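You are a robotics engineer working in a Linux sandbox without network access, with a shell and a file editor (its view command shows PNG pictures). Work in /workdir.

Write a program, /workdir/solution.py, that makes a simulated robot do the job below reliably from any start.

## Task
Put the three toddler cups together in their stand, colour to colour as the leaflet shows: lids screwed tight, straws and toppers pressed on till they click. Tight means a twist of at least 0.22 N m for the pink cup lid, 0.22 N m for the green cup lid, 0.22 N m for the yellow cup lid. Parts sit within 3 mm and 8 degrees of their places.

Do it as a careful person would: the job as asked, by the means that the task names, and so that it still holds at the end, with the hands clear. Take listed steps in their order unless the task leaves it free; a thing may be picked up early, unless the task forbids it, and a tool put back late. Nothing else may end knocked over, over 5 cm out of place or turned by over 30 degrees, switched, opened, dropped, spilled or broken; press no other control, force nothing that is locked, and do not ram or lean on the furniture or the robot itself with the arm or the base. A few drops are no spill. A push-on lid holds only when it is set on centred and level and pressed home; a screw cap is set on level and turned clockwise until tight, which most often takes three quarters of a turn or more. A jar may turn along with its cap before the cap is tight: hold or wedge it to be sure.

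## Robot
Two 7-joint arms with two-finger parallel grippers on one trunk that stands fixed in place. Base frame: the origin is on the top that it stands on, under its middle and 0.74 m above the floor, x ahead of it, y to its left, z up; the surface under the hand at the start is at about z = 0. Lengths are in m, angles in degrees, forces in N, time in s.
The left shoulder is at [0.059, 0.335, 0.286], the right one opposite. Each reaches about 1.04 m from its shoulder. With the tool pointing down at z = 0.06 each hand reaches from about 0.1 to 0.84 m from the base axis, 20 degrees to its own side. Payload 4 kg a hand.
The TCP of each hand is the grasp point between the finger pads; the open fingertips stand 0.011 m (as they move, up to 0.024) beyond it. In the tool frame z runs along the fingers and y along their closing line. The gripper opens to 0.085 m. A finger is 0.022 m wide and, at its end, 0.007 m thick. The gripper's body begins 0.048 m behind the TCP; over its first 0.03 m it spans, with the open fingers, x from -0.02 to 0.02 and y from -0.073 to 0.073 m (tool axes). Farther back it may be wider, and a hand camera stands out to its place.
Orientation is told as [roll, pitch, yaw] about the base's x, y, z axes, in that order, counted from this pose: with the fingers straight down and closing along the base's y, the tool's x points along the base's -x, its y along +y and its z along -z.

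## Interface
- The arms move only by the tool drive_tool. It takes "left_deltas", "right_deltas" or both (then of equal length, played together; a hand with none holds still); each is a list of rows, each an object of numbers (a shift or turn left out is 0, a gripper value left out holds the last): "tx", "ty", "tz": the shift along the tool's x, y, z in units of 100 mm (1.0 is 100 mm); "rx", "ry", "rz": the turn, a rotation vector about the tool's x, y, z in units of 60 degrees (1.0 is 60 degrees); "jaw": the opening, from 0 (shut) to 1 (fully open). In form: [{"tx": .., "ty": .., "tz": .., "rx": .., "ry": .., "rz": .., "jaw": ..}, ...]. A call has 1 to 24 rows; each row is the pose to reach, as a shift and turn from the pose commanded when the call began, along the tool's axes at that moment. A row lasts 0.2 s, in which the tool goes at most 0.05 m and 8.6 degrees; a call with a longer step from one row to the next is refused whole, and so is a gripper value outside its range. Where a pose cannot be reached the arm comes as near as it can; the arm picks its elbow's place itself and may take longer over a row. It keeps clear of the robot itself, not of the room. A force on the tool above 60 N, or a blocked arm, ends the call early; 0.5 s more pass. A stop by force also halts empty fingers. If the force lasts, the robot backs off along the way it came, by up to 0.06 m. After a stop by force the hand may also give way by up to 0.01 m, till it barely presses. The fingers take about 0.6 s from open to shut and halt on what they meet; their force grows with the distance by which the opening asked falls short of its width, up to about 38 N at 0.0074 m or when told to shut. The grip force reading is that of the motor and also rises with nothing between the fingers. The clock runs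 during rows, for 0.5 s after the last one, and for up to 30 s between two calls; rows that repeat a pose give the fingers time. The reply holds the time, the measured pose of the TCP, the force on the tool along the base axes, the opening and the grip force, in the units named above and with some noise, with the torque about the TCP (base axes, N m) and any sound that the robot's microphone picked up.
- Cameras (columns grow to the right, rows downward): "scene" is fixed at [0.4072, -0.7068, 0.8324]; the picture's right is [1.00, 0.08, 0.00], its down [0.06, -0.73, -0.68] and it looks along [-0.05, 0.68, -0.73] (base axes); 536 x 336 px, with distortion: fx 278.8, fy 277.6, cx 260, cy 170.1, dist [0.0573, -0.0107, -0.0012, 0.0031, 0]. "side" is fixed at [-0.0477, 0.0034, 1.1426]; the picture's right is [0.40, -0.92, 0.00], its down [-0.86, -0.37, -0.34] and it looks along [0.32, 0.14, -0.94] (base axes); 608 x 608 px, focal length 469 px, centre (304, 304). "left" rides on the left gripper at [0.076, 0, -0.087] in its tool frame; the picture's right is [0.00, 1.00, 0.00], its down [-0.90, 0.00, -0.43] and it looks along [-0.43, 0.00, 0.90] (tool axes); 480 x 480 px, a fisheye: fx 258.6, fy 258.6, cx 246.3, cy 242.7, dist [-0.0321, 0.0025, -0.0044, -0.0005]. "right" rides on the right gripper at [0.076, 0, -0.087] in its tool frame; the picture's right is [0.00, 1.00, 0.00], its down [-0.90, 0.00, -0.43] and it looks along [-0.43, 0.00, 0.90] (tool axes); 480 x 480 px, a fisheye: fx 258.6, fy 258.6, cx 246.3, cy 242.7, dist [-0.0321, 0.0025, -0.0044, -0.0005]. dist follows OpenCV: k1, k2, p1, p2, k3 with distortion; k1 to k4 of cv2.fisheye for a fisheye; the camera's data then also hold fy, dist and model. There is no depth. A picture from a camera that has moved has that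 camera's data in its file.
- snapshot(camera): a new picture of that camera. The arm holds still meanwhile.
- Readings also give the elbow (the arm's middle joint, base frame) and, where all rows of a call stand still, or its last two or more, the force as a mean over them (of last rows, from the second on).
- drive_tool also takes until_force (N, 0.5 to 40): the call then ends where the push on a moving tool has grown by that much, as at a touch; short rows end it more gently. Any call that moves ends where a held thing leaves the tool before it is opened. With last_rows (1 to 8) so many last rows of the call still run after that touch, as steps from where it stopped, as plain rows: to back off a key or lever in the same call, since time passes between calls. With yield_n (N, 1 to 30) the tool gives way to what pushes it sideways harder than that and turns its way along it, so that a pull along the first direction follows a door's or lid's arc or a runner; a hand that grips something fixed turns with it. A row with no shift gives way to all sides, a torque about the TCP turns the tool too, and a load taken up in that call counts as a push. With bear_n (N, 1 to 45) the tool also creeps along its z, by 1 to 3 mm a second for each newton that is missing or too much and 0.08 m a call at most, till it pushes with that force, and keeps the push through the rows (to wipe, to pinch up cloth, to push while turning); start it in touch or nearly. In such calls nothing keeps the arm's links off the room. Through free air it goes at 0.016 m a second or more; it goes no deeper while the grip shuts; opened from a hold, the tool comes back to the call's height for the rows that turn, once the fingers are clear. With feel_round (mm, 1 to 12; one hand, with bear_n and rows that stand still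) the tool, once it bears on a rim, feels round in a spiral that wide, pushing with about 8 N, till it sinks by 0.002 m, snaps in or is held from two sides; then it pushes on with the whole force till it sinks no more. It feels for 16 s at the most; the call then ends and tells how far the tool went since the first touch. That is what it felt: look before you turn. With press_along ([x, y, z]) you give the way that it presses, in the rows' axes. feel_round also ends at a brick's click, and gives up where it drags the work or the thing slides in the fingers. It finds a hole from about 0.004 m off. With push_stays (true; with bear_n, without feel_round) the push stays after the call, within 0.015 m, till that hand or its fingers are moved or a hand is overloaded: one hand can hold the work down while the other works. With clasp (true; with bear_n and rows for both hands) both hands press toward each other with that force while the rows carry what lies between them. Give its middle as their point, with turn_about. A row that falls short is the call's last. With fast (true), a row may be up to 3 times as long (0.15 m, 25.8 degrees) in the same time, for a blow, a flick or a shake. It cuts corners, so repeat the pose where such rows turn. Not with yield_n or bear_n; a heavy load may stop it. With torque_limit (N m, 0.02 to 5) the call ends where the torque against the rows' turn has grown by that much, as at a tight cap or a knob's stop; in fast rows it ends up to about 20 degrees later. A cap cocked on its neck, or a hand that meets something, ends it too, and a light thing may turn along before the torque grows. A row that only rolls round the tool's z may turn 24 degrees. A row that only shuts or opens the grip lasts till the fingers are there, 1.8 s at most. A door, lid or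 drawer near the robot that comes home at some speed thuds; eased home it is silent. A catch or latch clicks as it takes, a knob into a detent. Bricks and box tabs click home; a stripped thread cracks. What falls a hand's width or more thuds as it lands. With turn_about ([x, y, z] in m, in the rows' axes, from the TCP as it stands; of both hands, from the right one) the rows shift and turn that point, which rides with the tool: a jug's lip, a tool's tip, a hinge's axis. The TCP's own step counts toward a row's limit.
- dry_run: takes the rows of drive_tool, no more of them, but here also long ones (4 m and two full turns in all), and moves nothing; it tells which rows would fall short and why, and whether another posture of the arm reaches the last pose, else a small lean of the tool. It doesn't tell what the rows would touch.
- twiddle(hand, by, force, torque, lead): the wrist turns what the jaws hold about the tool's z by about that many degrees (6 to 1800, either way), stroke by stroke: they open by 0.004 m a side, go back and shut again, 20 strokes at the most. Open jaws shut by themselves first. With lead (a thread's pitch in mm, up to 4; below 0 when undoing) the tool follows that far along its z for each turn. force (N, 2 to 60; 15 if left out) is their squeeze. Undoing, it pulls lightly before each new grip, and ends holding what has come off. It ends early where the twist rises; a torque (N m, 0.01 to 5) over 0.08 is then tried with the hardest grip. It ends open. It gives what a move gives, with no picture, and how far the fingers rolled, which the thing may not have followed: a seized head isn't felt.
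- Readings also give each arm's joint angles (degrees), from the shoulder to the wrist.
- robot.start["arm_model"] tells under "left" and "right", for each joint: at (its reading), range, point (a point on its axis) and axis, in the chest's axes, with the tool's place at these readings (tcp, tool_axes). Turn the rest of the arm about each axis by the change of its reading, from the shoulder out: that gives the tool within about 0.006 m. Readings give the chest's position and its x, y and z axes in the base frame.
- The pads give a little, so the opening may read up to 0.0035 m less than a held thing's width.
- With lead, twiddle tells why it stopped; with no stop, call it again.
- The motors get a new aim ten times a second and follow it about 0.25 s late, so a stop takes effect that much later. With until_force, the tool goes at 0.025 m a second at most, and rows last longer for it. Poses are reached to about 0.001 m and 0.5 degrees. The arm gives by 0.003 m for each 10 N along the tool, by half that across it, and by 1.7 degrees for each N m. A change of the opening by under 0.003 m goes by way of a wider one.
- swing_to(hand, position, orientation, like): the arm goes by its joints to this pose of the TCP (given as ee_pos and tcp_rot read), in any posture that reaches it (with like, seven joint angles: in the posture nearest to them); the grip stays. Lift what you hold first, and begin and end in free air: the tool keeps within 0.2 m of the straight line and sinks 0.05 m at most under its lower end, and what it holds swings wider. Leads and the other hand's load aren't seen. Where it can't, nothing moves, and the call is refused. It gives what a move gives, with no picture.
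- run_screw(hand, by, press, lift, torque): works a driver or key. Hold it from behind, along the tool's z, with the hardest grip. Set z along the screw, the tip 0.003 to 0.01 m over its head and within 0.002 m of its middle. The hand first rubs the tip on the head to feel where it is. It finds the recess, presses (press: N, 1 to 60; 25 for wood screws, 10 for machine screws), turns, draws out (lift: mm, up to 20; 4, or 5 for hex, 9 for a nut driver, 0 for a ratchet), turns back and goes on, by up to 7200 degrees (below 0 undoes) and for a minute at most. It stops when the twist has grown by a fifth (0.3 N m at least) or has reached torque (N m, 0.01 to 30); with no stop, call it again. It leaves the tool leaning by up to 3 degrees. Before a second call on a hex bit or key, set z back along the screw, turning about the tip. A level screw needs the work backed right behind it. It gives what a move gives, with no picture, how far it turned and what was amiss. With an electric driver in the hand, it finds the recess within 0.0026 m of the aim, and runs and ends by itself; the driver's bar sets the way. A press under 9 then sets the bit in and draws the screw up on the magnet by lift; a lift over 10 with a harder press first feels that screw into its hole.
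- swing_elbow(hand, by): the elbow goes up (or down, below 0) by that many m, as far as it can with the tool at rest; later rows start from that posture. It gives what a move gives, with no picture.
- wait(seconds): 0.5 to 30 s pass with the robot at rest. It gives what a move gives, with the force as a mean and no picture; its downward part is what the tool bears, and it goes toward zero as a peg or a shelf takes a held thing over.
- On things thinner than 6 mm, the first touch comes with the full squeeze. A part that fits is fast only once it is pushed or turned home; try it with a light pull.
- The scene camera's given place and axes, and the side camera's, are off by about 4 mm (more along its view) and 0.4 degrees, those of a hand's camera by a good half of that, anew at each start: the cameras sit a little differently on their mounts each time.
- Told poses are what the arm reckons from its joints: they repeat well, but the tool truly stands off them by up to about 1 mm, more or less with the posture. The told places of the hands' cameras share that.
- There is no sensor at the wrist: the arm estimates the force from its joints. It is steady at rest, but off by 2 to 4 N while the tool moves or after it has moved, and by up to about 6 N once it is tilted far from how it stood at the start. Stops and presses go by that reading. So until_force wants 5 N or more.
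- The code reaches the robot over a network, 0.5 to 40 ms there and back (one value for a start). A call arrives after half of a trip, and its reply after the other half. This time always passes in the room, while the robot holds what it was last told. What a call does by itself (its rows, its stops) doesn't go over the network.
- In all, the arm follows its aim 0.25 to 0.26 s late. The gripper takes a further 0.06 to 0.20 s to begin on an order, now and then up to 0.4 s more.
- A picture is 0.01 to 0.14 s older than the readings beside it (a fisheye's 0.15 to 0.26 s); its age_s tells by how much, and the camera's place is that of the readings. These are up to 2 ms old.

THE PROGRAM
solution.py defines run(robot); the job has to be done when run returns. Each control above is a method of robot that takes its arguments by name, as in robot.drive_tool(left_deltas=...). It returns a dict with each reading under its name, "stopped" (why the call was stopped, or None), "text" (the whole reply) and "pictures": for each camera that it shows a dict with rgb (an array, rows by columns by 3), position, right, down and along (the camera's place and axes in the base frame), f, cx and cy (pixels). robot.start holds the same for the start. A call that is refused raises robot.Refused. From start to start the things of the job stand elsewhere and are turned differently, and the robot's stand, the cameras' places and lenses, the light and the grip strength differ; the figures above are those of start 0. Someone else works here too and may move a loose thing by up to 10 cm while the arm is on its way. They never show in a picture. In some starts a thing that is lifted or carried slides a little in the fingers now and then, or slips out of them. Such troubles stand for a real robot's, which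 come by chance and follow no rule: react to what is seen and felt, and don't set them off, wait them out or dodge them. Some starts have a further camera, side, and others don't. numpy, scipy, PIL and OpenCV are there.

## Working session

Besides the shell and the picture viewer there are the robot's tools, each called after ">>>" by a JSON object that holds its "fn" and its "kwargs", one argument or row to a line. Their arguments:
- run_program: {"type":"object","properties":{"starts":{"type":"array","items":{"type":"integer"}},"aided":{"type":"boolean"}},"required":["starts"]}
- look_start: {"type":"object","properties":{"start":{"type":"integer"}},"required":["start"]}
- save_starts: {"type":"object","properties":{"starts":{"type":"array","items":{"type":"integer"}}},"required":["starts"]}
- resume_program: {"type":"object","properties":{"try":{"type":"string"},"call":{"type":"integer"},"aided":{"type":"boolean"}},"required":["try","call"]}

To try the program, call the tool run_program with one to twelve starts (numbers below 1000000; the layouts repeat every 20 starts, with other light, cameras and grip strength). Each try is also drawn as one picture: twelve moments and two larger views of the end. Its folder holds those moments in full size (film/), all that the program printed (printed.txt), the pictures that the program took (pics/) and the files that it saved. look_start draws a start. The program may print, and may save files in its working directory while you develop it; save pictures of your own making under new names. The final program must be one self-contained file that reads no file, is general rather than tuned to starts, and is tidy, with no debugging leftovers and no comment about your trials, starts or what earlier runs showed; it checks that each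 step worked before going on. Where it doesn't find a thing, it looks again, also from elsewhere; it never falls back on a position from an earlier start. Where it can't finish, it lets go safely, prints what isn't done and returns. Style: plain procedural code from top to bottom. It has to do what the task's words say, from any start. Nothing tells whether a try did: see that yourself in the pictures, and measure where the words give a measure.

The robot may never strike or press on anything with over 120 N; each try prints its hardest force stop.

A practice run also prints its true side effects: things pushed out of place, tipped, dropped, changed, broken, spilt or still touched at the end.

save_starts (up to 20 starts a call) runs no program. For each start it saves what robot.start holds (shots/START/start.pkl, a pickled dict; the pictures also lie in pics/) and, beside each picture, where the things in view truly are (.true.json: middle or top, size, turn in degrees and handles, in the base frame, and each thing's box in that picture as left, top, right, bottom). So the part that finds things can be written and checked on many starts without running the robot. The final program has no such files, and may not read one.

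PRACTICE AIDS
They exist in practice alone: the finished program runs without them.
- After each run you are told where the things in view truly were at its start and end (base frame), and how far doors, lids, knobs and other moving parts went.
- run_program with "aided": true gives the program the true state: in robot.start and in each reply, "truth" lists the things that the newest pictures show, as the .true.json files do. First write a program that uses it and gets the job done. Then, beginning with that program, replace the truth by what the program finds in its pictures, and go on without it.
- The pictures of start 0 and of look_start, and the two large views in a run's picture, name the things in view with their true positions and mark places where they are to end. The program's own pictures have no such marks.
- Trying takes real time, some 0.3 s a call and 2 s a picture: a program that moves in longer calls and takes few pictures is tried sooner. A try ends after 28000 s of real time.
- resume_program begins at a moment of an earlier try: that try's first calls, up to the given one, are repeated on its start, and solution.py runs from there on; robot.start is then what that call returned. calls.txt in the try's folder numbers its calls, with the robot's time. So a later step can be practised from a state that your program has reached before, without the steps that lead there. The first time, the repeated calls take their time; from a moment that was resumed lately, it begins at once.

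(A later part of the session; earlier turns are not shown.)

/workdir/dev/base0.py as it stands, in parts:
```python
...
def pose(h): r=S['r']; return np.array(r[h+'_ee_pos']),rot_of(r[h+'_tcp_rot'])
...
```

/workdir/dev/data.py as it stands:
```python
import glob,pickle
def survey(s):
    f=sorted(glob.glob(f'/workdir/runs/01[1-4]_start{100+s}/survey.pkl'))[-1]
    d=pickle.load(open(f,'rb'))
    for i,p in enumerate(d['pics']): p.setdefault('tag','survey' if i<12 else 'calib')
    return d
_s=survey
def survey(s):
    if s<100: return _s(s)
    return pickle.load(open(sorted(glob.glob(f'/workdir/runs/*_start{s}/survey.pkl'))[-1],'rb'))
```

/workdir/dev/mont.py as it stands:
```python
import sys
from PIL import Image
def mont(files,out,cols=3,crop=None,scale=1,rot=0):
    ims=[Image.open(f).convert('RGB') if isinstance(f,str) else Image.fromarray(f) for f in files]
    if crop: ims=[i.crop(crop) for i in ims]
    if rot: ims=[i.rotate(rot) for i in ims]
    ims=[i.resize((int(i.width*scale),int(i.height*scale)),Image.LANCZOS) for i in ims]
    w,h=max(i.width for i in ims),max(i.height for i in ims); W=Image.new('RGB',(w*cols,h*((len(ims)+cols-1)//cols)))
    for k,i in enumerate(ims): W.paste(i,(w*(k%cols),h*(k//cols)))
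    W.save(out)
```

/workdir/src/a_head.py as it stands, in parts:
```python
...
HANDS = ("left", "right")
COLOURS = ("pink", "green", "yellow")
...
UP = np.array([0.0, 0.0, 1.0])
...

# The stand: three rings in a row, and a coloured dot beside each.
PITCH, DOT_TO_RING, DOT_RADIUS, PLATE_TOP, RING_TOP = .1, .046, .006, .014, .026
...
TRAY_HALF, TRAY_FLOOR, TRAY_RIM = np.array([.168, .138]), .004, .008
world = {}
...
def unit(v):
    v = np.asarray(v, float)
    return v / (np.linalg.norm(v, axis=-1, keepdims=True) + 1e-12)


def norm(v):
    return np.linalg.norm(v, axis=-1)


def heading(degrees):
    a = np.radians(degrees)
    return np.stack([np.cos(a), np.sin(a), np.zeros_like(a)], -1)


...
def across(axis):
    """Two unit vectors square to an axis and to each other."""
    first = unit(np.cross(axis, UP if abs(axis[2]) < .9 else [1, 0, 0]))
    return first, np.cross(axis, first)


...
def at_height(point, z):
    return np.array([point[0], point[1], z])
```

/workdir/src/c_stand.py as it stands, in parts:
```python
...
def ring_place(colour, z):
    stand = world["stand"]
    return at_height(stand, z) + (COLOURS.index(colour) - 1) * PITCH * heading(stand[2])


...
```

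View /workdir/v/a.png

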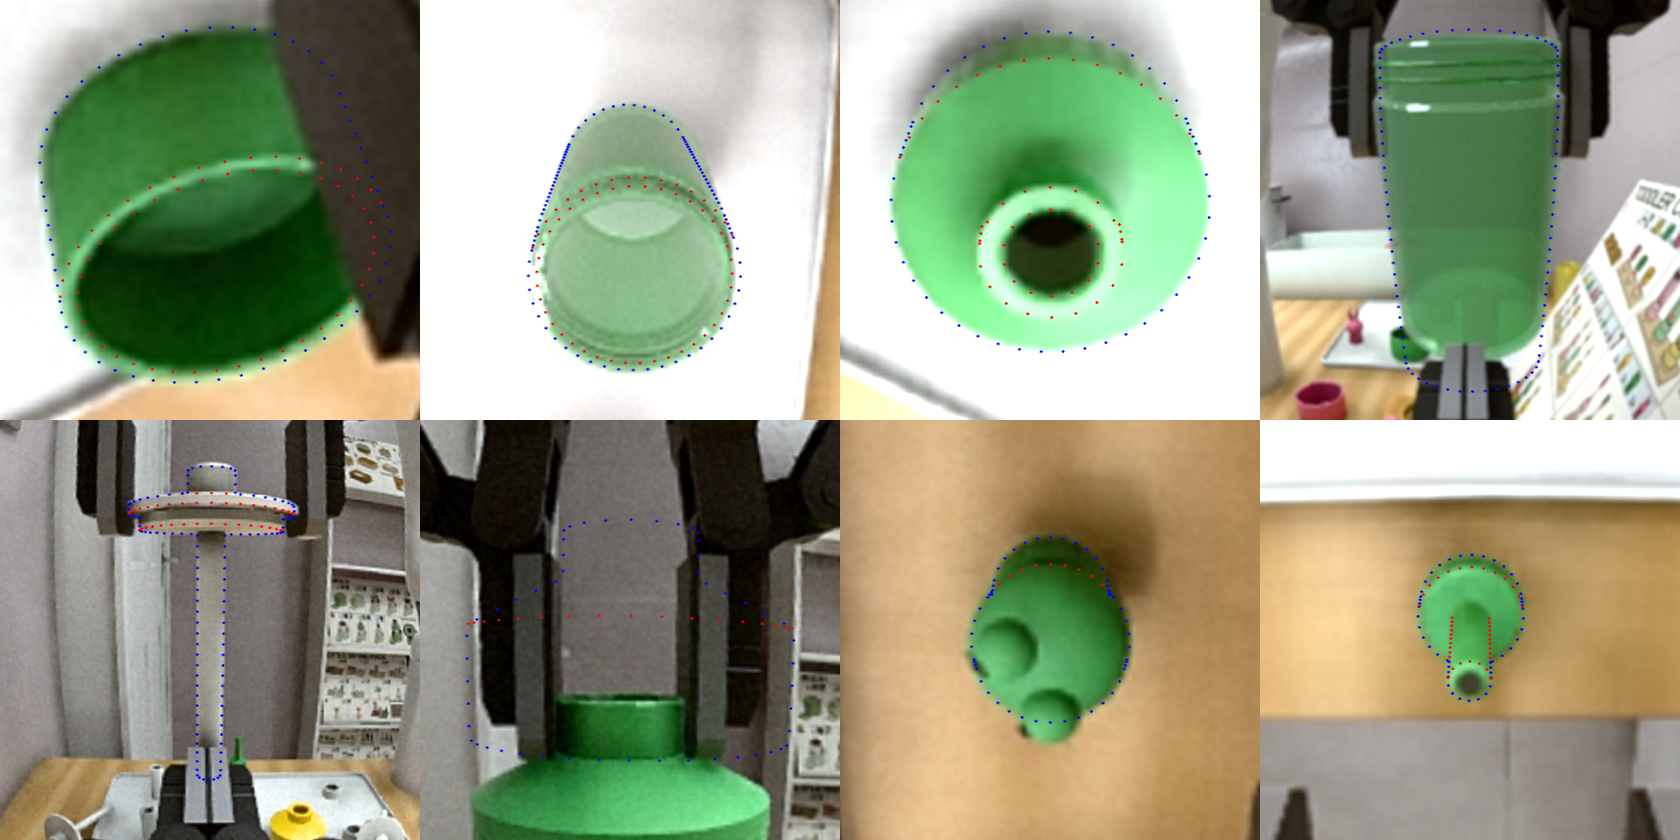

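```bash
cd /workdir; cat > src/f_arm.py <<'EOF'
# ---------------------------------------------------------------- the arms

SIDE = {"left": 1, "right": -1}
UPPER_ARM, FOREARM, HAND_LENGTH = .4208, .3143, .3095
JOINT_LOW = np.array([-175, -126, -175, 2, -175, -117, -175])
JOINT_HIGH = np.array([175, 126, 175, 145, 175, 117, 175])
CAMERA = np.array([.076, 0, -.087])
FULL_OPENING, PAD_HALF = .085, .011
FINGERS_DOWN = np.diag([-1.0, 1.0, -1.0])


def other(hand):
    return HANDS[1 - HANDS.index(hand)]


def shoulder(hand):
    return np.array([.06, .33 * SIDE[hand], .2858])


def joint_signs(hand):
    s = SIDE[hand]
    return np.array([-s, 1, s, 1, s, 1, s])


def spin(axis, radians):
    """Rotation matrices about the base's y (1) or z (2) axis."""
    i, j = (axis + 1) % 3, (axis + 2) % 3
    m = np.zeros(np.shape(radians) + (3, 3))
    m[..., axis, axis] = 1
    m[..., i, i] = m[..., j, j] = np.cos(radians)
    m[..., j, i], m[..., i, j] = np.sin(radians), -np.sin(radians)
    return m


def forward(hand, joints):
    """Elbow, wrist, TCP and tool axes at these joint angles."""
    a = np.moveaxis(np.radians(joints) * joint_signs(hand), -1, 0)
    upper = spin(2, a[0]) @ spin(1, a[1])
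    fore = upper @ spin(2, a[2]) @ spin(1, a[3])
    axes = fore @ spin(2, a[4]) @ spin(1, a[5]) @ spin(2, a[6] + np.pi)
    elbow = shoulder(hand) + UPPER_ARM * upper[..., 2]
    wrist = elbow + FOREARM * fore[..., 2]
    return elbow, wrist, wrist + HAND_LENGTH * axes[..., 2], axes


def postures(hand, tcp, axes):
    """Joint angles for a pose, with several elbows and both wrists; NaN where there are none."""
    reach = (tcp - HAND_LENGTH * axes[..., 2] - shoulder(hand))[..., None, :]
    twist = np.radians([0, -30, 30, -60, 60])
    with np.errstate(invalid="ignore"):
        bend = np.arccos((norm(reach) ** 2 - UPPER_ARM ** 2 - FOREARM ** 2) / (2 * UPPER_ARM * FOREARM))
        out, up = FOREARM * np.sin(bend), UPPER_ARM + FOREARM * np.cos(bend)
        flat = norm(reach[..., :2])
        aside = np.arcsin(out * np.sin(twist) / flat)
        pan = np.arctan2(reach[..., 1], reach[..., 0]) - aside
        lean = np.arctan2(flat * np.cos(aside), reach[..., 2]) - np.arctan2(out * np.cos(twist), up)
        fore = spin(2, pan) @ spin(1, lean) @ spin(2, twist) @ spin(1, bend)
        m = np.swapaxes(fore, -1, -2) @ (axes * [-1, -1, 1])[..., None, :, :]
        joints = np.stack(np.broadcast_arrays(
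            pan, lean, twist, bend, np.arctan2(m[..., 1, 2], m[..., 0, 2]),
            np.arccos(np.clip(m[..., 2, 2], -1, 1)), np.arctan2(m[..., 2, 1], -m[..., 2, 0])), -1)
        flipped = joints * [1, 1, 1, 1, 1, -1, 1] + np.pi * np.array([0, 0, 0, 0, 1, 0, 1])
        joints = np.degrees(np.concatenate([joints, flipped], -2)) * joint_signs(hand)
        return (joints + 180) % 360 - 180


def strain(joints):
    """A cost that grows near the joint limits and is infinite at them."""
    margin = np.minimum(joints - JOINT_LOW, JOINT_HIGH - joints) / [2, 1, 2, 1, 2, 1, 2]
    cost = (np.clip(22 - margin, 0, None) ** 2).sum(-1) / 6 + .25 * np.abs(joints[..., 2])
    return np.where(margin.min(-1) > 4, cost + .1 * np.abs(joints[..., 4]), np.inf)


def travel(a, b):
    difference = np.abs(a - b)
    return difference.max(-1) + .1 * difference.sum(-1)


def tool_axes(fingers, closing):
    return np.stack(np.broadcast_arrays(np.cross(closing, fingers), closing, fingers), -1)


def leaning(azimuth, tilt):
    """Tool axes with the camera toward this azimuth, and the hand leant that way by the tilt."""
    azimuth, tilt = np.broadcast_arrays(azimuth, np.radians(tilt))
    fingers = -np.sin(tilt)[..., None] * heading(azimuth) - np.cos(tilt)[..., None] * UP
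    return tool_axes(fingers, heading(azimuth - 90))


def fingertip(opening):
    """How far the fingertips stand beyond the TCP."""
    return np.sqrt(.0575 ** 2 - (opening / 2 - .0057) ** 2) - .033


def hand_spheres(opening):
    """The gripper, its camera and the wrist as spheres (x, y, z, radius) in tool axes."""
    y, z = opening / 2, fingertip(opening)
    finger = [(x, y + .0035, z - .003, .0037) for x in (-.008, -.0027, .0027, .008)]
    finger += [(x, y + .0065, z - back, .007) for x in (-.0047, .0047) for back in (.012, .021, .031)]
    finger += [(0, y + .012, z - .044, .014), (0, y + .017, z - .056, .016), (0, y / 2 + .033, -.075, .023),
               (0, .025, -.072, .023), (.06, .018, -.165, .033)]
    body = [(0, 0, -.07, .022), (0, 0, -.11, .045), (.079, 0, -.098, .026), (.05, 0, -.122, .024)]
    body += [(0, 0, -back, .052) for back in (.15, .19, .23, .27, .31)]
    return np.array(finger + [(x, -y, z, r) for x, y, z, r in finger] + body)


def load_spheres(kind, pose):
    """A held part as small spheres over its skin, in the axes of its pose."""
    first, second = across(pose[1])
    round_ = np.outer(np.cos(np.arange(8) * np.pi / 4), first) + np.outer(np.sin(np.arange(8) * np.pi / 4), second)
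    points = [pose[0] + z * pose[1] + max(0, r - .004) * (round_ if r > .008 else round_[:1] * 0)
              for low, high, r in BULK[kind] for z in np.linspace(low, high, int((high - low) / .025) + 2)]
    points = np.concatenate(points)
    return np.c_[points, np.full(len(points), .004)]


def carried(spheres, tcp, axes):
    return spheres[:, :3] @ np.swapaxes(axes, -1, -2) + tcp[..., None, :]


def link_spheres(hand, joints):
    elbow, wrist = (p[..., None, :] for p in forward(hand, joints)[:2])
    share = np.linspace(0, 1, 6)[:, None]
    return np.concatenate([elbow + .6 * share * (shoulder(hand) - elbow), wrist + share * (elbow - wrist)], -2)


# ---------------------------------------------------------------- what stands in the way

def part_cylinders(kind, pose):
    return [[*(pose[0] + pose[1] * (low + high) / 2), *pose[1], (high - low) / 2, r] for low, high, r in BULK[kind]]


def rod(start, end, radius):
    start, end = np.array(start), np.array(end)
    return [*(start + end) / 2, *unit(end - start), norm(end - start) / 2, radius]


def pegs():
    """The rack's pegs: top and radius."""
    x, y = world["trays"][0]
    return [(np.array([x + ahead, y + aside, top]), radius) for aside in (-.089, 0, .089)
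            for ahead, top, radius in ((.105, .040, .008), (-.102, .015, .0115))]


def obstacles(hand=None, without=None, partner=None):
    """Cylinders, boxes and spheres that one hand must avoid; partner is the other arm's posture."""
    cylinders = [rod((0, 0, 0), (0, 0, 1.2), .06)]
    cylinders += [rod(at_height(shoulder(h), 0), at_height(shoulder(h), .36), .058) for h in HANDS]
    boxes = [(-9, 9, -9, 9, -9, 0)]
    if "corner" in world:
        x, y = world["corner"]
        boxes += [(x - .008, 9, -9, 9, -9, 9), (-9, 9, y + 1.29, 9, -9, 9), (x - .16, 9, -9, y - .08, -9, 9),
                  (-9, x - .085, y + 1.081, 9, -9, .128)]
        for middle in world["trays"]:
            (x0, y0), (x1, y1) = middle - TRAY_HALF, middle + TRAY_HALF
            boxes += [(x0, x1, y0, y1, 0, TRAY_FLOOR)]
            boxes += [(*span, 0, TRAY_RIM) for span in ((x0, x0 + .007, y0, y1), (x1 - .007, x1, y0, y1),
                                                        (x0, x1, y0, y0 + .007), (x0, x1, y1 - .007, y1))]
        cylinders += [rod(at_height(top, 0), top, radius + .002) for top, radius in pegs()]
    if "stand" in world:
        along = heading(world["stand"][2])
        cylinders += [rod(ring_place(colour, 0), ring_place(colour, RING_TOP), .035) for colour in COLOURS]
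        middle = ring_place("green", PLATE_TOP / 2)
        for aside in np.linspace(-.049, .037, 7):
            start = middle + aside * np.cross(UP, along)
            cylinders += [rod(start - .15 * along, start + .15 * along, .0085)]
    for part in world["parts"]:
        if part["pose"] is not None and part is not without:
            cylinders += part_cylinders(part["kind"], part["pose"])
    spheres = np.zeros((0, 4))
    if hand:
        joints = joints_of(other(hand)) if partner is None else partner
        own = hand_spheres(world["readings"][other(hand) + "_width"])
        links = link_spheres(other(hand), joints)
        spheres = np.r_[np.c_[carried(own, *forward(other(hand), joints)[2:]), own[:, 3] + .004][own[:, 3] > .005],
                        np.c_[links, np.full(len(links), .075)]]
    return np.array(cylinders), np.array(boxes, float), spheres


def distance(points, things):
    """The distance from each point to the nearest obstacle, exact up to about 0.1."""
    cylinders, boxes, spheres = things
    flat = np.nan_to_num(points.reshape(-1, 3))
    least = np.full(len(flat), .2)
    for x0, x1, y0, y1, z0, z1 in boxes:
        gap = np.maximum([x0, y0, z0] - flat, flat - [x1, y1, z1])
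        least = np.minimum(least, np.where(gap.max(1) > 0, norm(np.maximum(gap, 0)), gap.max(1)))
    if "leaflet" in world:
        x, y, z = (flat - at_height(world["leaflet"], 0)).T
        gap = np.stack([.5 * z - .866 * x - .008, np.abs(y) - .22, z - .272], 1)
        least = np.minimum(least, np.where(gap.max(1) > 0, np.maximum(.8 * norm(np.maximum(gap, 0)), gap.max(1)),
                                           gap.max(1)))
    square = (flat ** 2).sum(1)[:, None]
    low, high = flat.min(0) - .1, flat.max(0) + .1
    for shapes in (cylinders, spheres):
        size = shapes[:, -2:].sum(1) if shapes is cylinders else shapes[:, 3]
        shapes = shapes[((shapes[:, :3] > low - size[:, None]) & (shapes[:, :3] < high + size[:, None])).all(1)]
        apart = square - 2 * flat @ shapes[:, :3].T + (shapes[:, :3] ** 2).sum(1)
        if shapes.shape[1] == 4:
            gaps = np.sqrt(np.abs(apart)) - shapes[:, 3]
        else:
            along = flat @ shapes[:, 3:6].T - (shapes[:, :3] * shapes[:, 3:6]).sum(1)
            radial, axial = np.sqrt(np.abs(apart - along ** 2)) - shapes[:, 7], np.abs(along) - shapes[:, 6]
            gaps = np.maximum(np.maximum(radial, axial), np.sqrt(np.maximum(radial, 0) ** 2 + np.maximum(axial, 0) ** 2)
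                              - (np.maximum(radial, axial) < 0))
        least = np.minimum(least, gaps.min(1, initial=1))
    return least.reshape(points.shape[:-1])


def hand_clearance(spheres, tcp, axes, things):
    return (distance(carried(spheres, tcp, axes), things) - spheres[:, 3]).min(-1)


def arm_clearance(hand, joints, things):
    return distance(link_spheres(hand, joints), things).min(-1) - .062


def in_sight(eye, point, things, short=.035):
    """Whether nothing stands between a camera and a point."""
    steps = np.arange(short, norm(eye - point) - .03, .008)
    return len(steps) == 0 or distance(point + steps[:, None] * unit(eye - point), things).min() > 0


EOF
python - <<'EOF'
s=open('/workdir/src/a_head.py').read()
s=s.replace('''# The stand: three''','''# The room that each part takes up, as cylinders (from height, to height, radius).
BULK = {
    "boot": [(0, .034, .029)],
    "cup": [(0, .095, .026)],
    "seal": [(0, .080, .004), (.080, .0875, .0242), (.0875, .0985, .007)],
    "lid": [(0, .022, .029), (.022, .027, .022), (.027, .037, .012)],
    "straw": [(0, .009, .0072), (.009, .018, .0115), (.018, .052, .004)],
    "topper": [(0, .057, .014)],
}

# The stand: three''')
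open('/workdir/src/a_head.py','w').write(s)
EOF
cat > dev/t11.py <<'EOF'
exec(open('dev/load.py').read())
d=survey(135); e=[]
for p in d['pics']:
    r=p['read']; h=p['hand']; q=np.array(r[h+'_joint angles']); el,w,t,R=forward(h,q)
    Rt=Rotation.from_euler('xyz',r[h+'_tcp_rot'],degrees=True).as_matrix()@FINGERS_DOWN
    e.append([*(t-r[h+'_ee_pos'])*1e3,np.degrees(Rotation.from_matrix(R.T@Rt).magnitude()),norm(el-r[h+'_elbow'])*1e3])
    Q=postures(h,t,R); ok=np.isfinite(Q).all(1); assert np.abs(forward(h,Q[ok])[2]-t).max()<1e-6 and np.abs(forward(h,Q[ok])[3]-R).max()<1e-6
print(np.round(np.abs(e).max(0),2)); print(q); print(np.round(Q)); print(strain(Q)); print(leaning(0,0)); print(leaning(0,30))
EOF
python dev/t11.py
```

```text
[ 8.97 11.17  5.08  0.15 10.37]
[53.8 31.9 -1.4 95.8  0.5 77.  -0.6]
[[  55.   32.    0.   96.   -0.   77.    0.]
 [  74.   35.   30.   96.  -13.   79.   15.]
 [  35.   35.  -30.   96.   13.   79.  -15.]
 [  90.   45.   60.   96.  -28.   85.   33.]
 [  20.   45.  -60.   96.   28.   85.  -33.]
 [  55.   32.    0.   96.  180.  -77. -180.]
 [  74.   35.   30.   96.  167.  -79. -165.]
 [  35.   35.  -30.   96. -167.  -79.  165.]
 [  90.   45.   60.   96.  152.  -85. -147.]
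 [  20.   45.  -60.   96. -152.  -85.  147.]]
[ 0.0079  8.7884  8.7733 17.7943 17.7814     inf     inf     inf 59.2062 59.6117]
[[ 1.  0. -0.]
 [ 0. -1. -0.]
 [-0.  0. -1.]]
[[ 0.866  0.    -0.5  ]
 [ 0.    -1.    -0.   ]
 [-0.5    0.    -0.866]]
```

```bash
cd /workdir && ls && wc -l src/*.py && cat src/a_head.py src/b_pictures.py
```

```text
dev
pics
runs
shots
solution.py
src
start0
truth.py
v
   94 src/a_head.py
   92 src/b_pictures.py
   91 src/c_stand.py
   36 src/d_room.py
  163 src/e_fit.py
  223 src/f_arm.py
  699 total
"""Puts three toddler cups together in their stand, colour to colour.

The hand cameras survey the table; every part is then measured from close by, carried along a
checked path, measured again in the fingers, set in place under force control and looked at.
Lengths are in m, forces in N, angles in degrees unless a name says otherwise.
"""
import cv2
import numpy as np
from scipy import ndimage
from scipy.optimize import least_squares
from scipy.spatial.transform import Rotation

HANDS = ("left", "right")
COLOURS = ("pink", "green", "yellow")
STEPS = ("boot", "cup", "seal", "lid", "straw", "topper")
UP = np.array([0.0, 0.0, 1.0])

# Each part is round: its profile runs (height, radius) from the middle of its foot, round the
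# outside and into its mouth.
PROFILES = {
    "boot": [(0, 0), (0, .029), (.034, .029), (.034, .026), (.004, .026)],
    "cup": [(0, 0), (0, .022), (.077, .025), (.095, .025), (.095, .023), (.077, .023)],
    "seal": [(0, 0), (0, .004), (.080, .004), (.080, .021), (.085, .021), (.085, .0242),
             (.0875, .0242), (.0875, .007), (.0985, .007), (.0985, 0)],
    "lid": [(0, 0), (0, .029), (.020, .029), (.028, .012), (.037, .012), (.037, .008),
            (.028, .008)],
    "straw": [(0, 0), (0, .0072), (.009, .0072), (.009, .0115), (.018, .0115), (.018, .004),
              (.052, .004), (.052, 0)],
    "topper": [(0, 0), (0, .0115), (.015, .0115), (.017, .0107), (.021, .0131), (.026, .014),
               (.031, .0131), (.036, .0098), (.039, .0052), (.040, 0)],
}

# The room that each part takes up, as cylinders (from height, to height, radius).
BULK = {
    "boot": [(0, .034, .029)],
    "cup": [(0, .095, .026)],
    "seal": [(0, .080, .004), (.080, .0875, .0242), (.0875, .0985, .007)],
    "lid": [(0, .022, .029), (.022, .027, .022), (.027, .037, .012)],
    "straw": [(0, .009, .0072), (.009, .018, .0115), (.018, .052, .004)],
    "topper": [(0, .057, .014)],
}

# The stand: three rings in a row, and a coloured dot beside each.
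PITCH, DOT_TO_RING, DOT_RADIUS, PLATE_TOP, RING_TOP = .1, .046, .006, .014, .026

# The furniture on the table.
TRAY_HALF, TRAY_FLOOR, TRAY_RIM = np.array([.168, .138]), .004, .008

world = {}
rng = np.random.default_rng(1)


# ---------------------------------------------------------------- geometry

def unit(v):
    v = np.asarray(v, float)
    return v / (np.linalg.norm(v, axis=-1, keepdims=True) + 1e-12)


def norm(v):
    return np.linalg.norm(v, axis=-1)


def heading(degrees):
    a = np.radians(degrees)
    return np.stack([np.cos(a), np.sin(a), np.zeros_like(a)], -1)


def bearing(v):
    return np.degrees(np.arctan2(v[..., 1], v[..., 0]))


def turn(axis, degrees):
    return Rotation.from_rotvec(np.radians(degrees)[..., None] * axis).as_matrix()


def angle_between(a, b):
    return np.degrees(np.arccos(np.clip(np.sum(a * b, -1), -1, 1)))


def across(axis):
    """Two unit vectors square to an axis and to each other."""
    first = unit(np.cross(axis, UP if abs(axis[2]) < .9 else [1, 0, 0]))
    return first, np.cross(axis, first)


def level_grid(xs, ys, z):
    return np.stack(np.broadcast_arrays(xs[:, None], ys[None, :], z), -1)


def at_height(point, z):
    return np.array([point[0], point[1], z])


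# ---------------------------------------------------------------- pictures

def ramp(value, low, high):
    return np.clip((value - low) / (high - low), 0, 1)


def white_balance(rgb):
    """Gains that make the pale surfaces of a picture neutral."""
    px = rgb[::3, ::3].reshape(-1, 3).astype(np.float32)
    top, low = px.max(1), px.min(1)
    pale = px[(low > 120) & (top < 250) & (top - low < .2 * top)]
    if len(pale) < 200:
        return np.ones(3, np.float32)
    return np.median(pale[:, 1:2] / pale, 0)


def make_view(picture, hand):
    """A hand-camera picture with its pose, colour masks and edge directions."""
    rgb = picture["rgb"] * world["gains"][hand]
    soft = cv2.GaussianBlur(rgb, (0, 0), .7)
    r, g, b = np.moveaxis(soft, -1, 0) / (soft.max(-1) + 25)
    glare = ramp(picture["rgb"][..., 0].astype(np.float32), 235, 252) * ramp(g - b, .42, .32)
    r = np.maximum(r, g + glare * (g - b)) * (glare > 0) + r * (glare == 0)
    masks = {"pink": ramp(np.minimum(r - g, r - g - 1.6 * (g - b)), .06, .14),
             "green": ramp(np.minimum(g - r, 1.5 * (g - b)), .04, .12),
             "yellow": ramp(g - b - 1.75 * (r - g), -.01, .08) * ramp(r - g, -.03, 0)
             * ramp(g - b, .14, .22)}
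    wood = ramp(r - g, .04, .08) * ramp(g - b, .07, .12) * (1 - masks["yellow"]) * (1 - masks["pink"])

    dark = (soft.max(-1) < 62) & (np.ptp(soft, axis=-1) < 28)
    labels, _ = ndimage.label(cv2.morphologyEx(dark.astype(np.uint8), cv2.MORPH_OPEN, np.ones((3, 3))))
    rim = np.unique(np.r_[labels[0], labels[-1], labels[:, 0], labels[:, -1]])
    hidden = np.isin(labels, rim[rim > 0]).astype(np.uint8)
    hidden = cv2.morphologyEx(hidden, cv2.MORPH_CLOSE, np.ones((9, 9)))
    clear = 1 - cv2.dilate(hidden, np.ones((5, 5))).astype(np.float32)

    log = np.log(soft + 30)
    gx, gy = cv2.Sobel(log, -1, 1, 0) / 8, cv2.Sobel(log, -1, 0, 1) / 8
    strength = (gx * gx + gy * gy).sum(-1) + .016 ** 2
    edges = np.dstack([(gx * gx - gy * gy).sum(-1), 2 * (gx * gy).sum(-1)])
    edges *= (clear / strength)[..., None]

    u, _, v = np.linalg.svd(np.array([picture["right"], picture["down"], picture["along"]]))
    view = {"hand": hand, "rgb": rgb, "masks": masks, "wood": wood, "clear": clear,
            "edges": edges, "soft edges": 1.3 * cv2.GaussianBlur(edges, (0, 0), 1.3),
            "told": (np.array(picture["position"]), u @ v),
            "focal": np.array([picture["f"], picture["fy"]]), "dist": picture["dist"],
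            "centre": np.array([picture["cx"], picture["cy"]])}
    remount(view, world["mount"][hand])
    return view


def remount(view, error):
    """Corrects the told camera pose by its mounting error (shift, turn; camera axes)."""
    position, axes = view["told"]
    view["eye"] = position + error[:3] @ axes
    view["axes"] = Rotation.from_rotvec(error[3:]).as_matrix() @ axes


def project(view, points):
    c = ((points - view["eye"]) @ view["axes"].T).astype(np.float32)
    radius = np.hypot(c[..., 0], c[..., 1]) + 1e-9
    theta = np.arctan2(radius, c[..., 2])
    t2, k = theta * theta, view["dist"]
    scale = theta * (1 + t2 * (k[0] + t2 * (k[1] + t2 * (k[2] + t2 * k[3])))) / radius
    scale = np.where(theta > 1.2, 1e5, scale)
    return c[..., :2] * scale[..., None] * view["focal"] + view["centre"]


def sample(image, pixels):
    flat = pixels.reshape(-1, 2).astype(np.float32)
    padded = np.resize(flat, (-(-len(flat) // 512), 512, 2))
    values = cv2.remap(image, padded, None, cv2.INTER_LINEAR)
    return values.reshape(-1, *image.shape[2:])[:len(flat)].reshape(*pixels.shape[:-1], *image.shape[2:])


def merged(views, image_of, points):
    """What the views show at these points, as a mean that favours cameras straight above."""
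    total, weight = 0, 1e-3
    for view in views:
        pixels = project(view, points)
        w = sample(view["clear"], pixels) * unit(view["eye"] - points)[..., 2] ** 6
        total, weight = total + w * sample(image_of(view), pixels), weight + w
    return total / weight


def peaks(score, size, count):
    """Indices of the highest local maxima."""
    found = np.argwhere(score == ndimage.maximum_filter(score, size))
    return found[np.argsort(-score[tuple(found.T)])[:count]]
```

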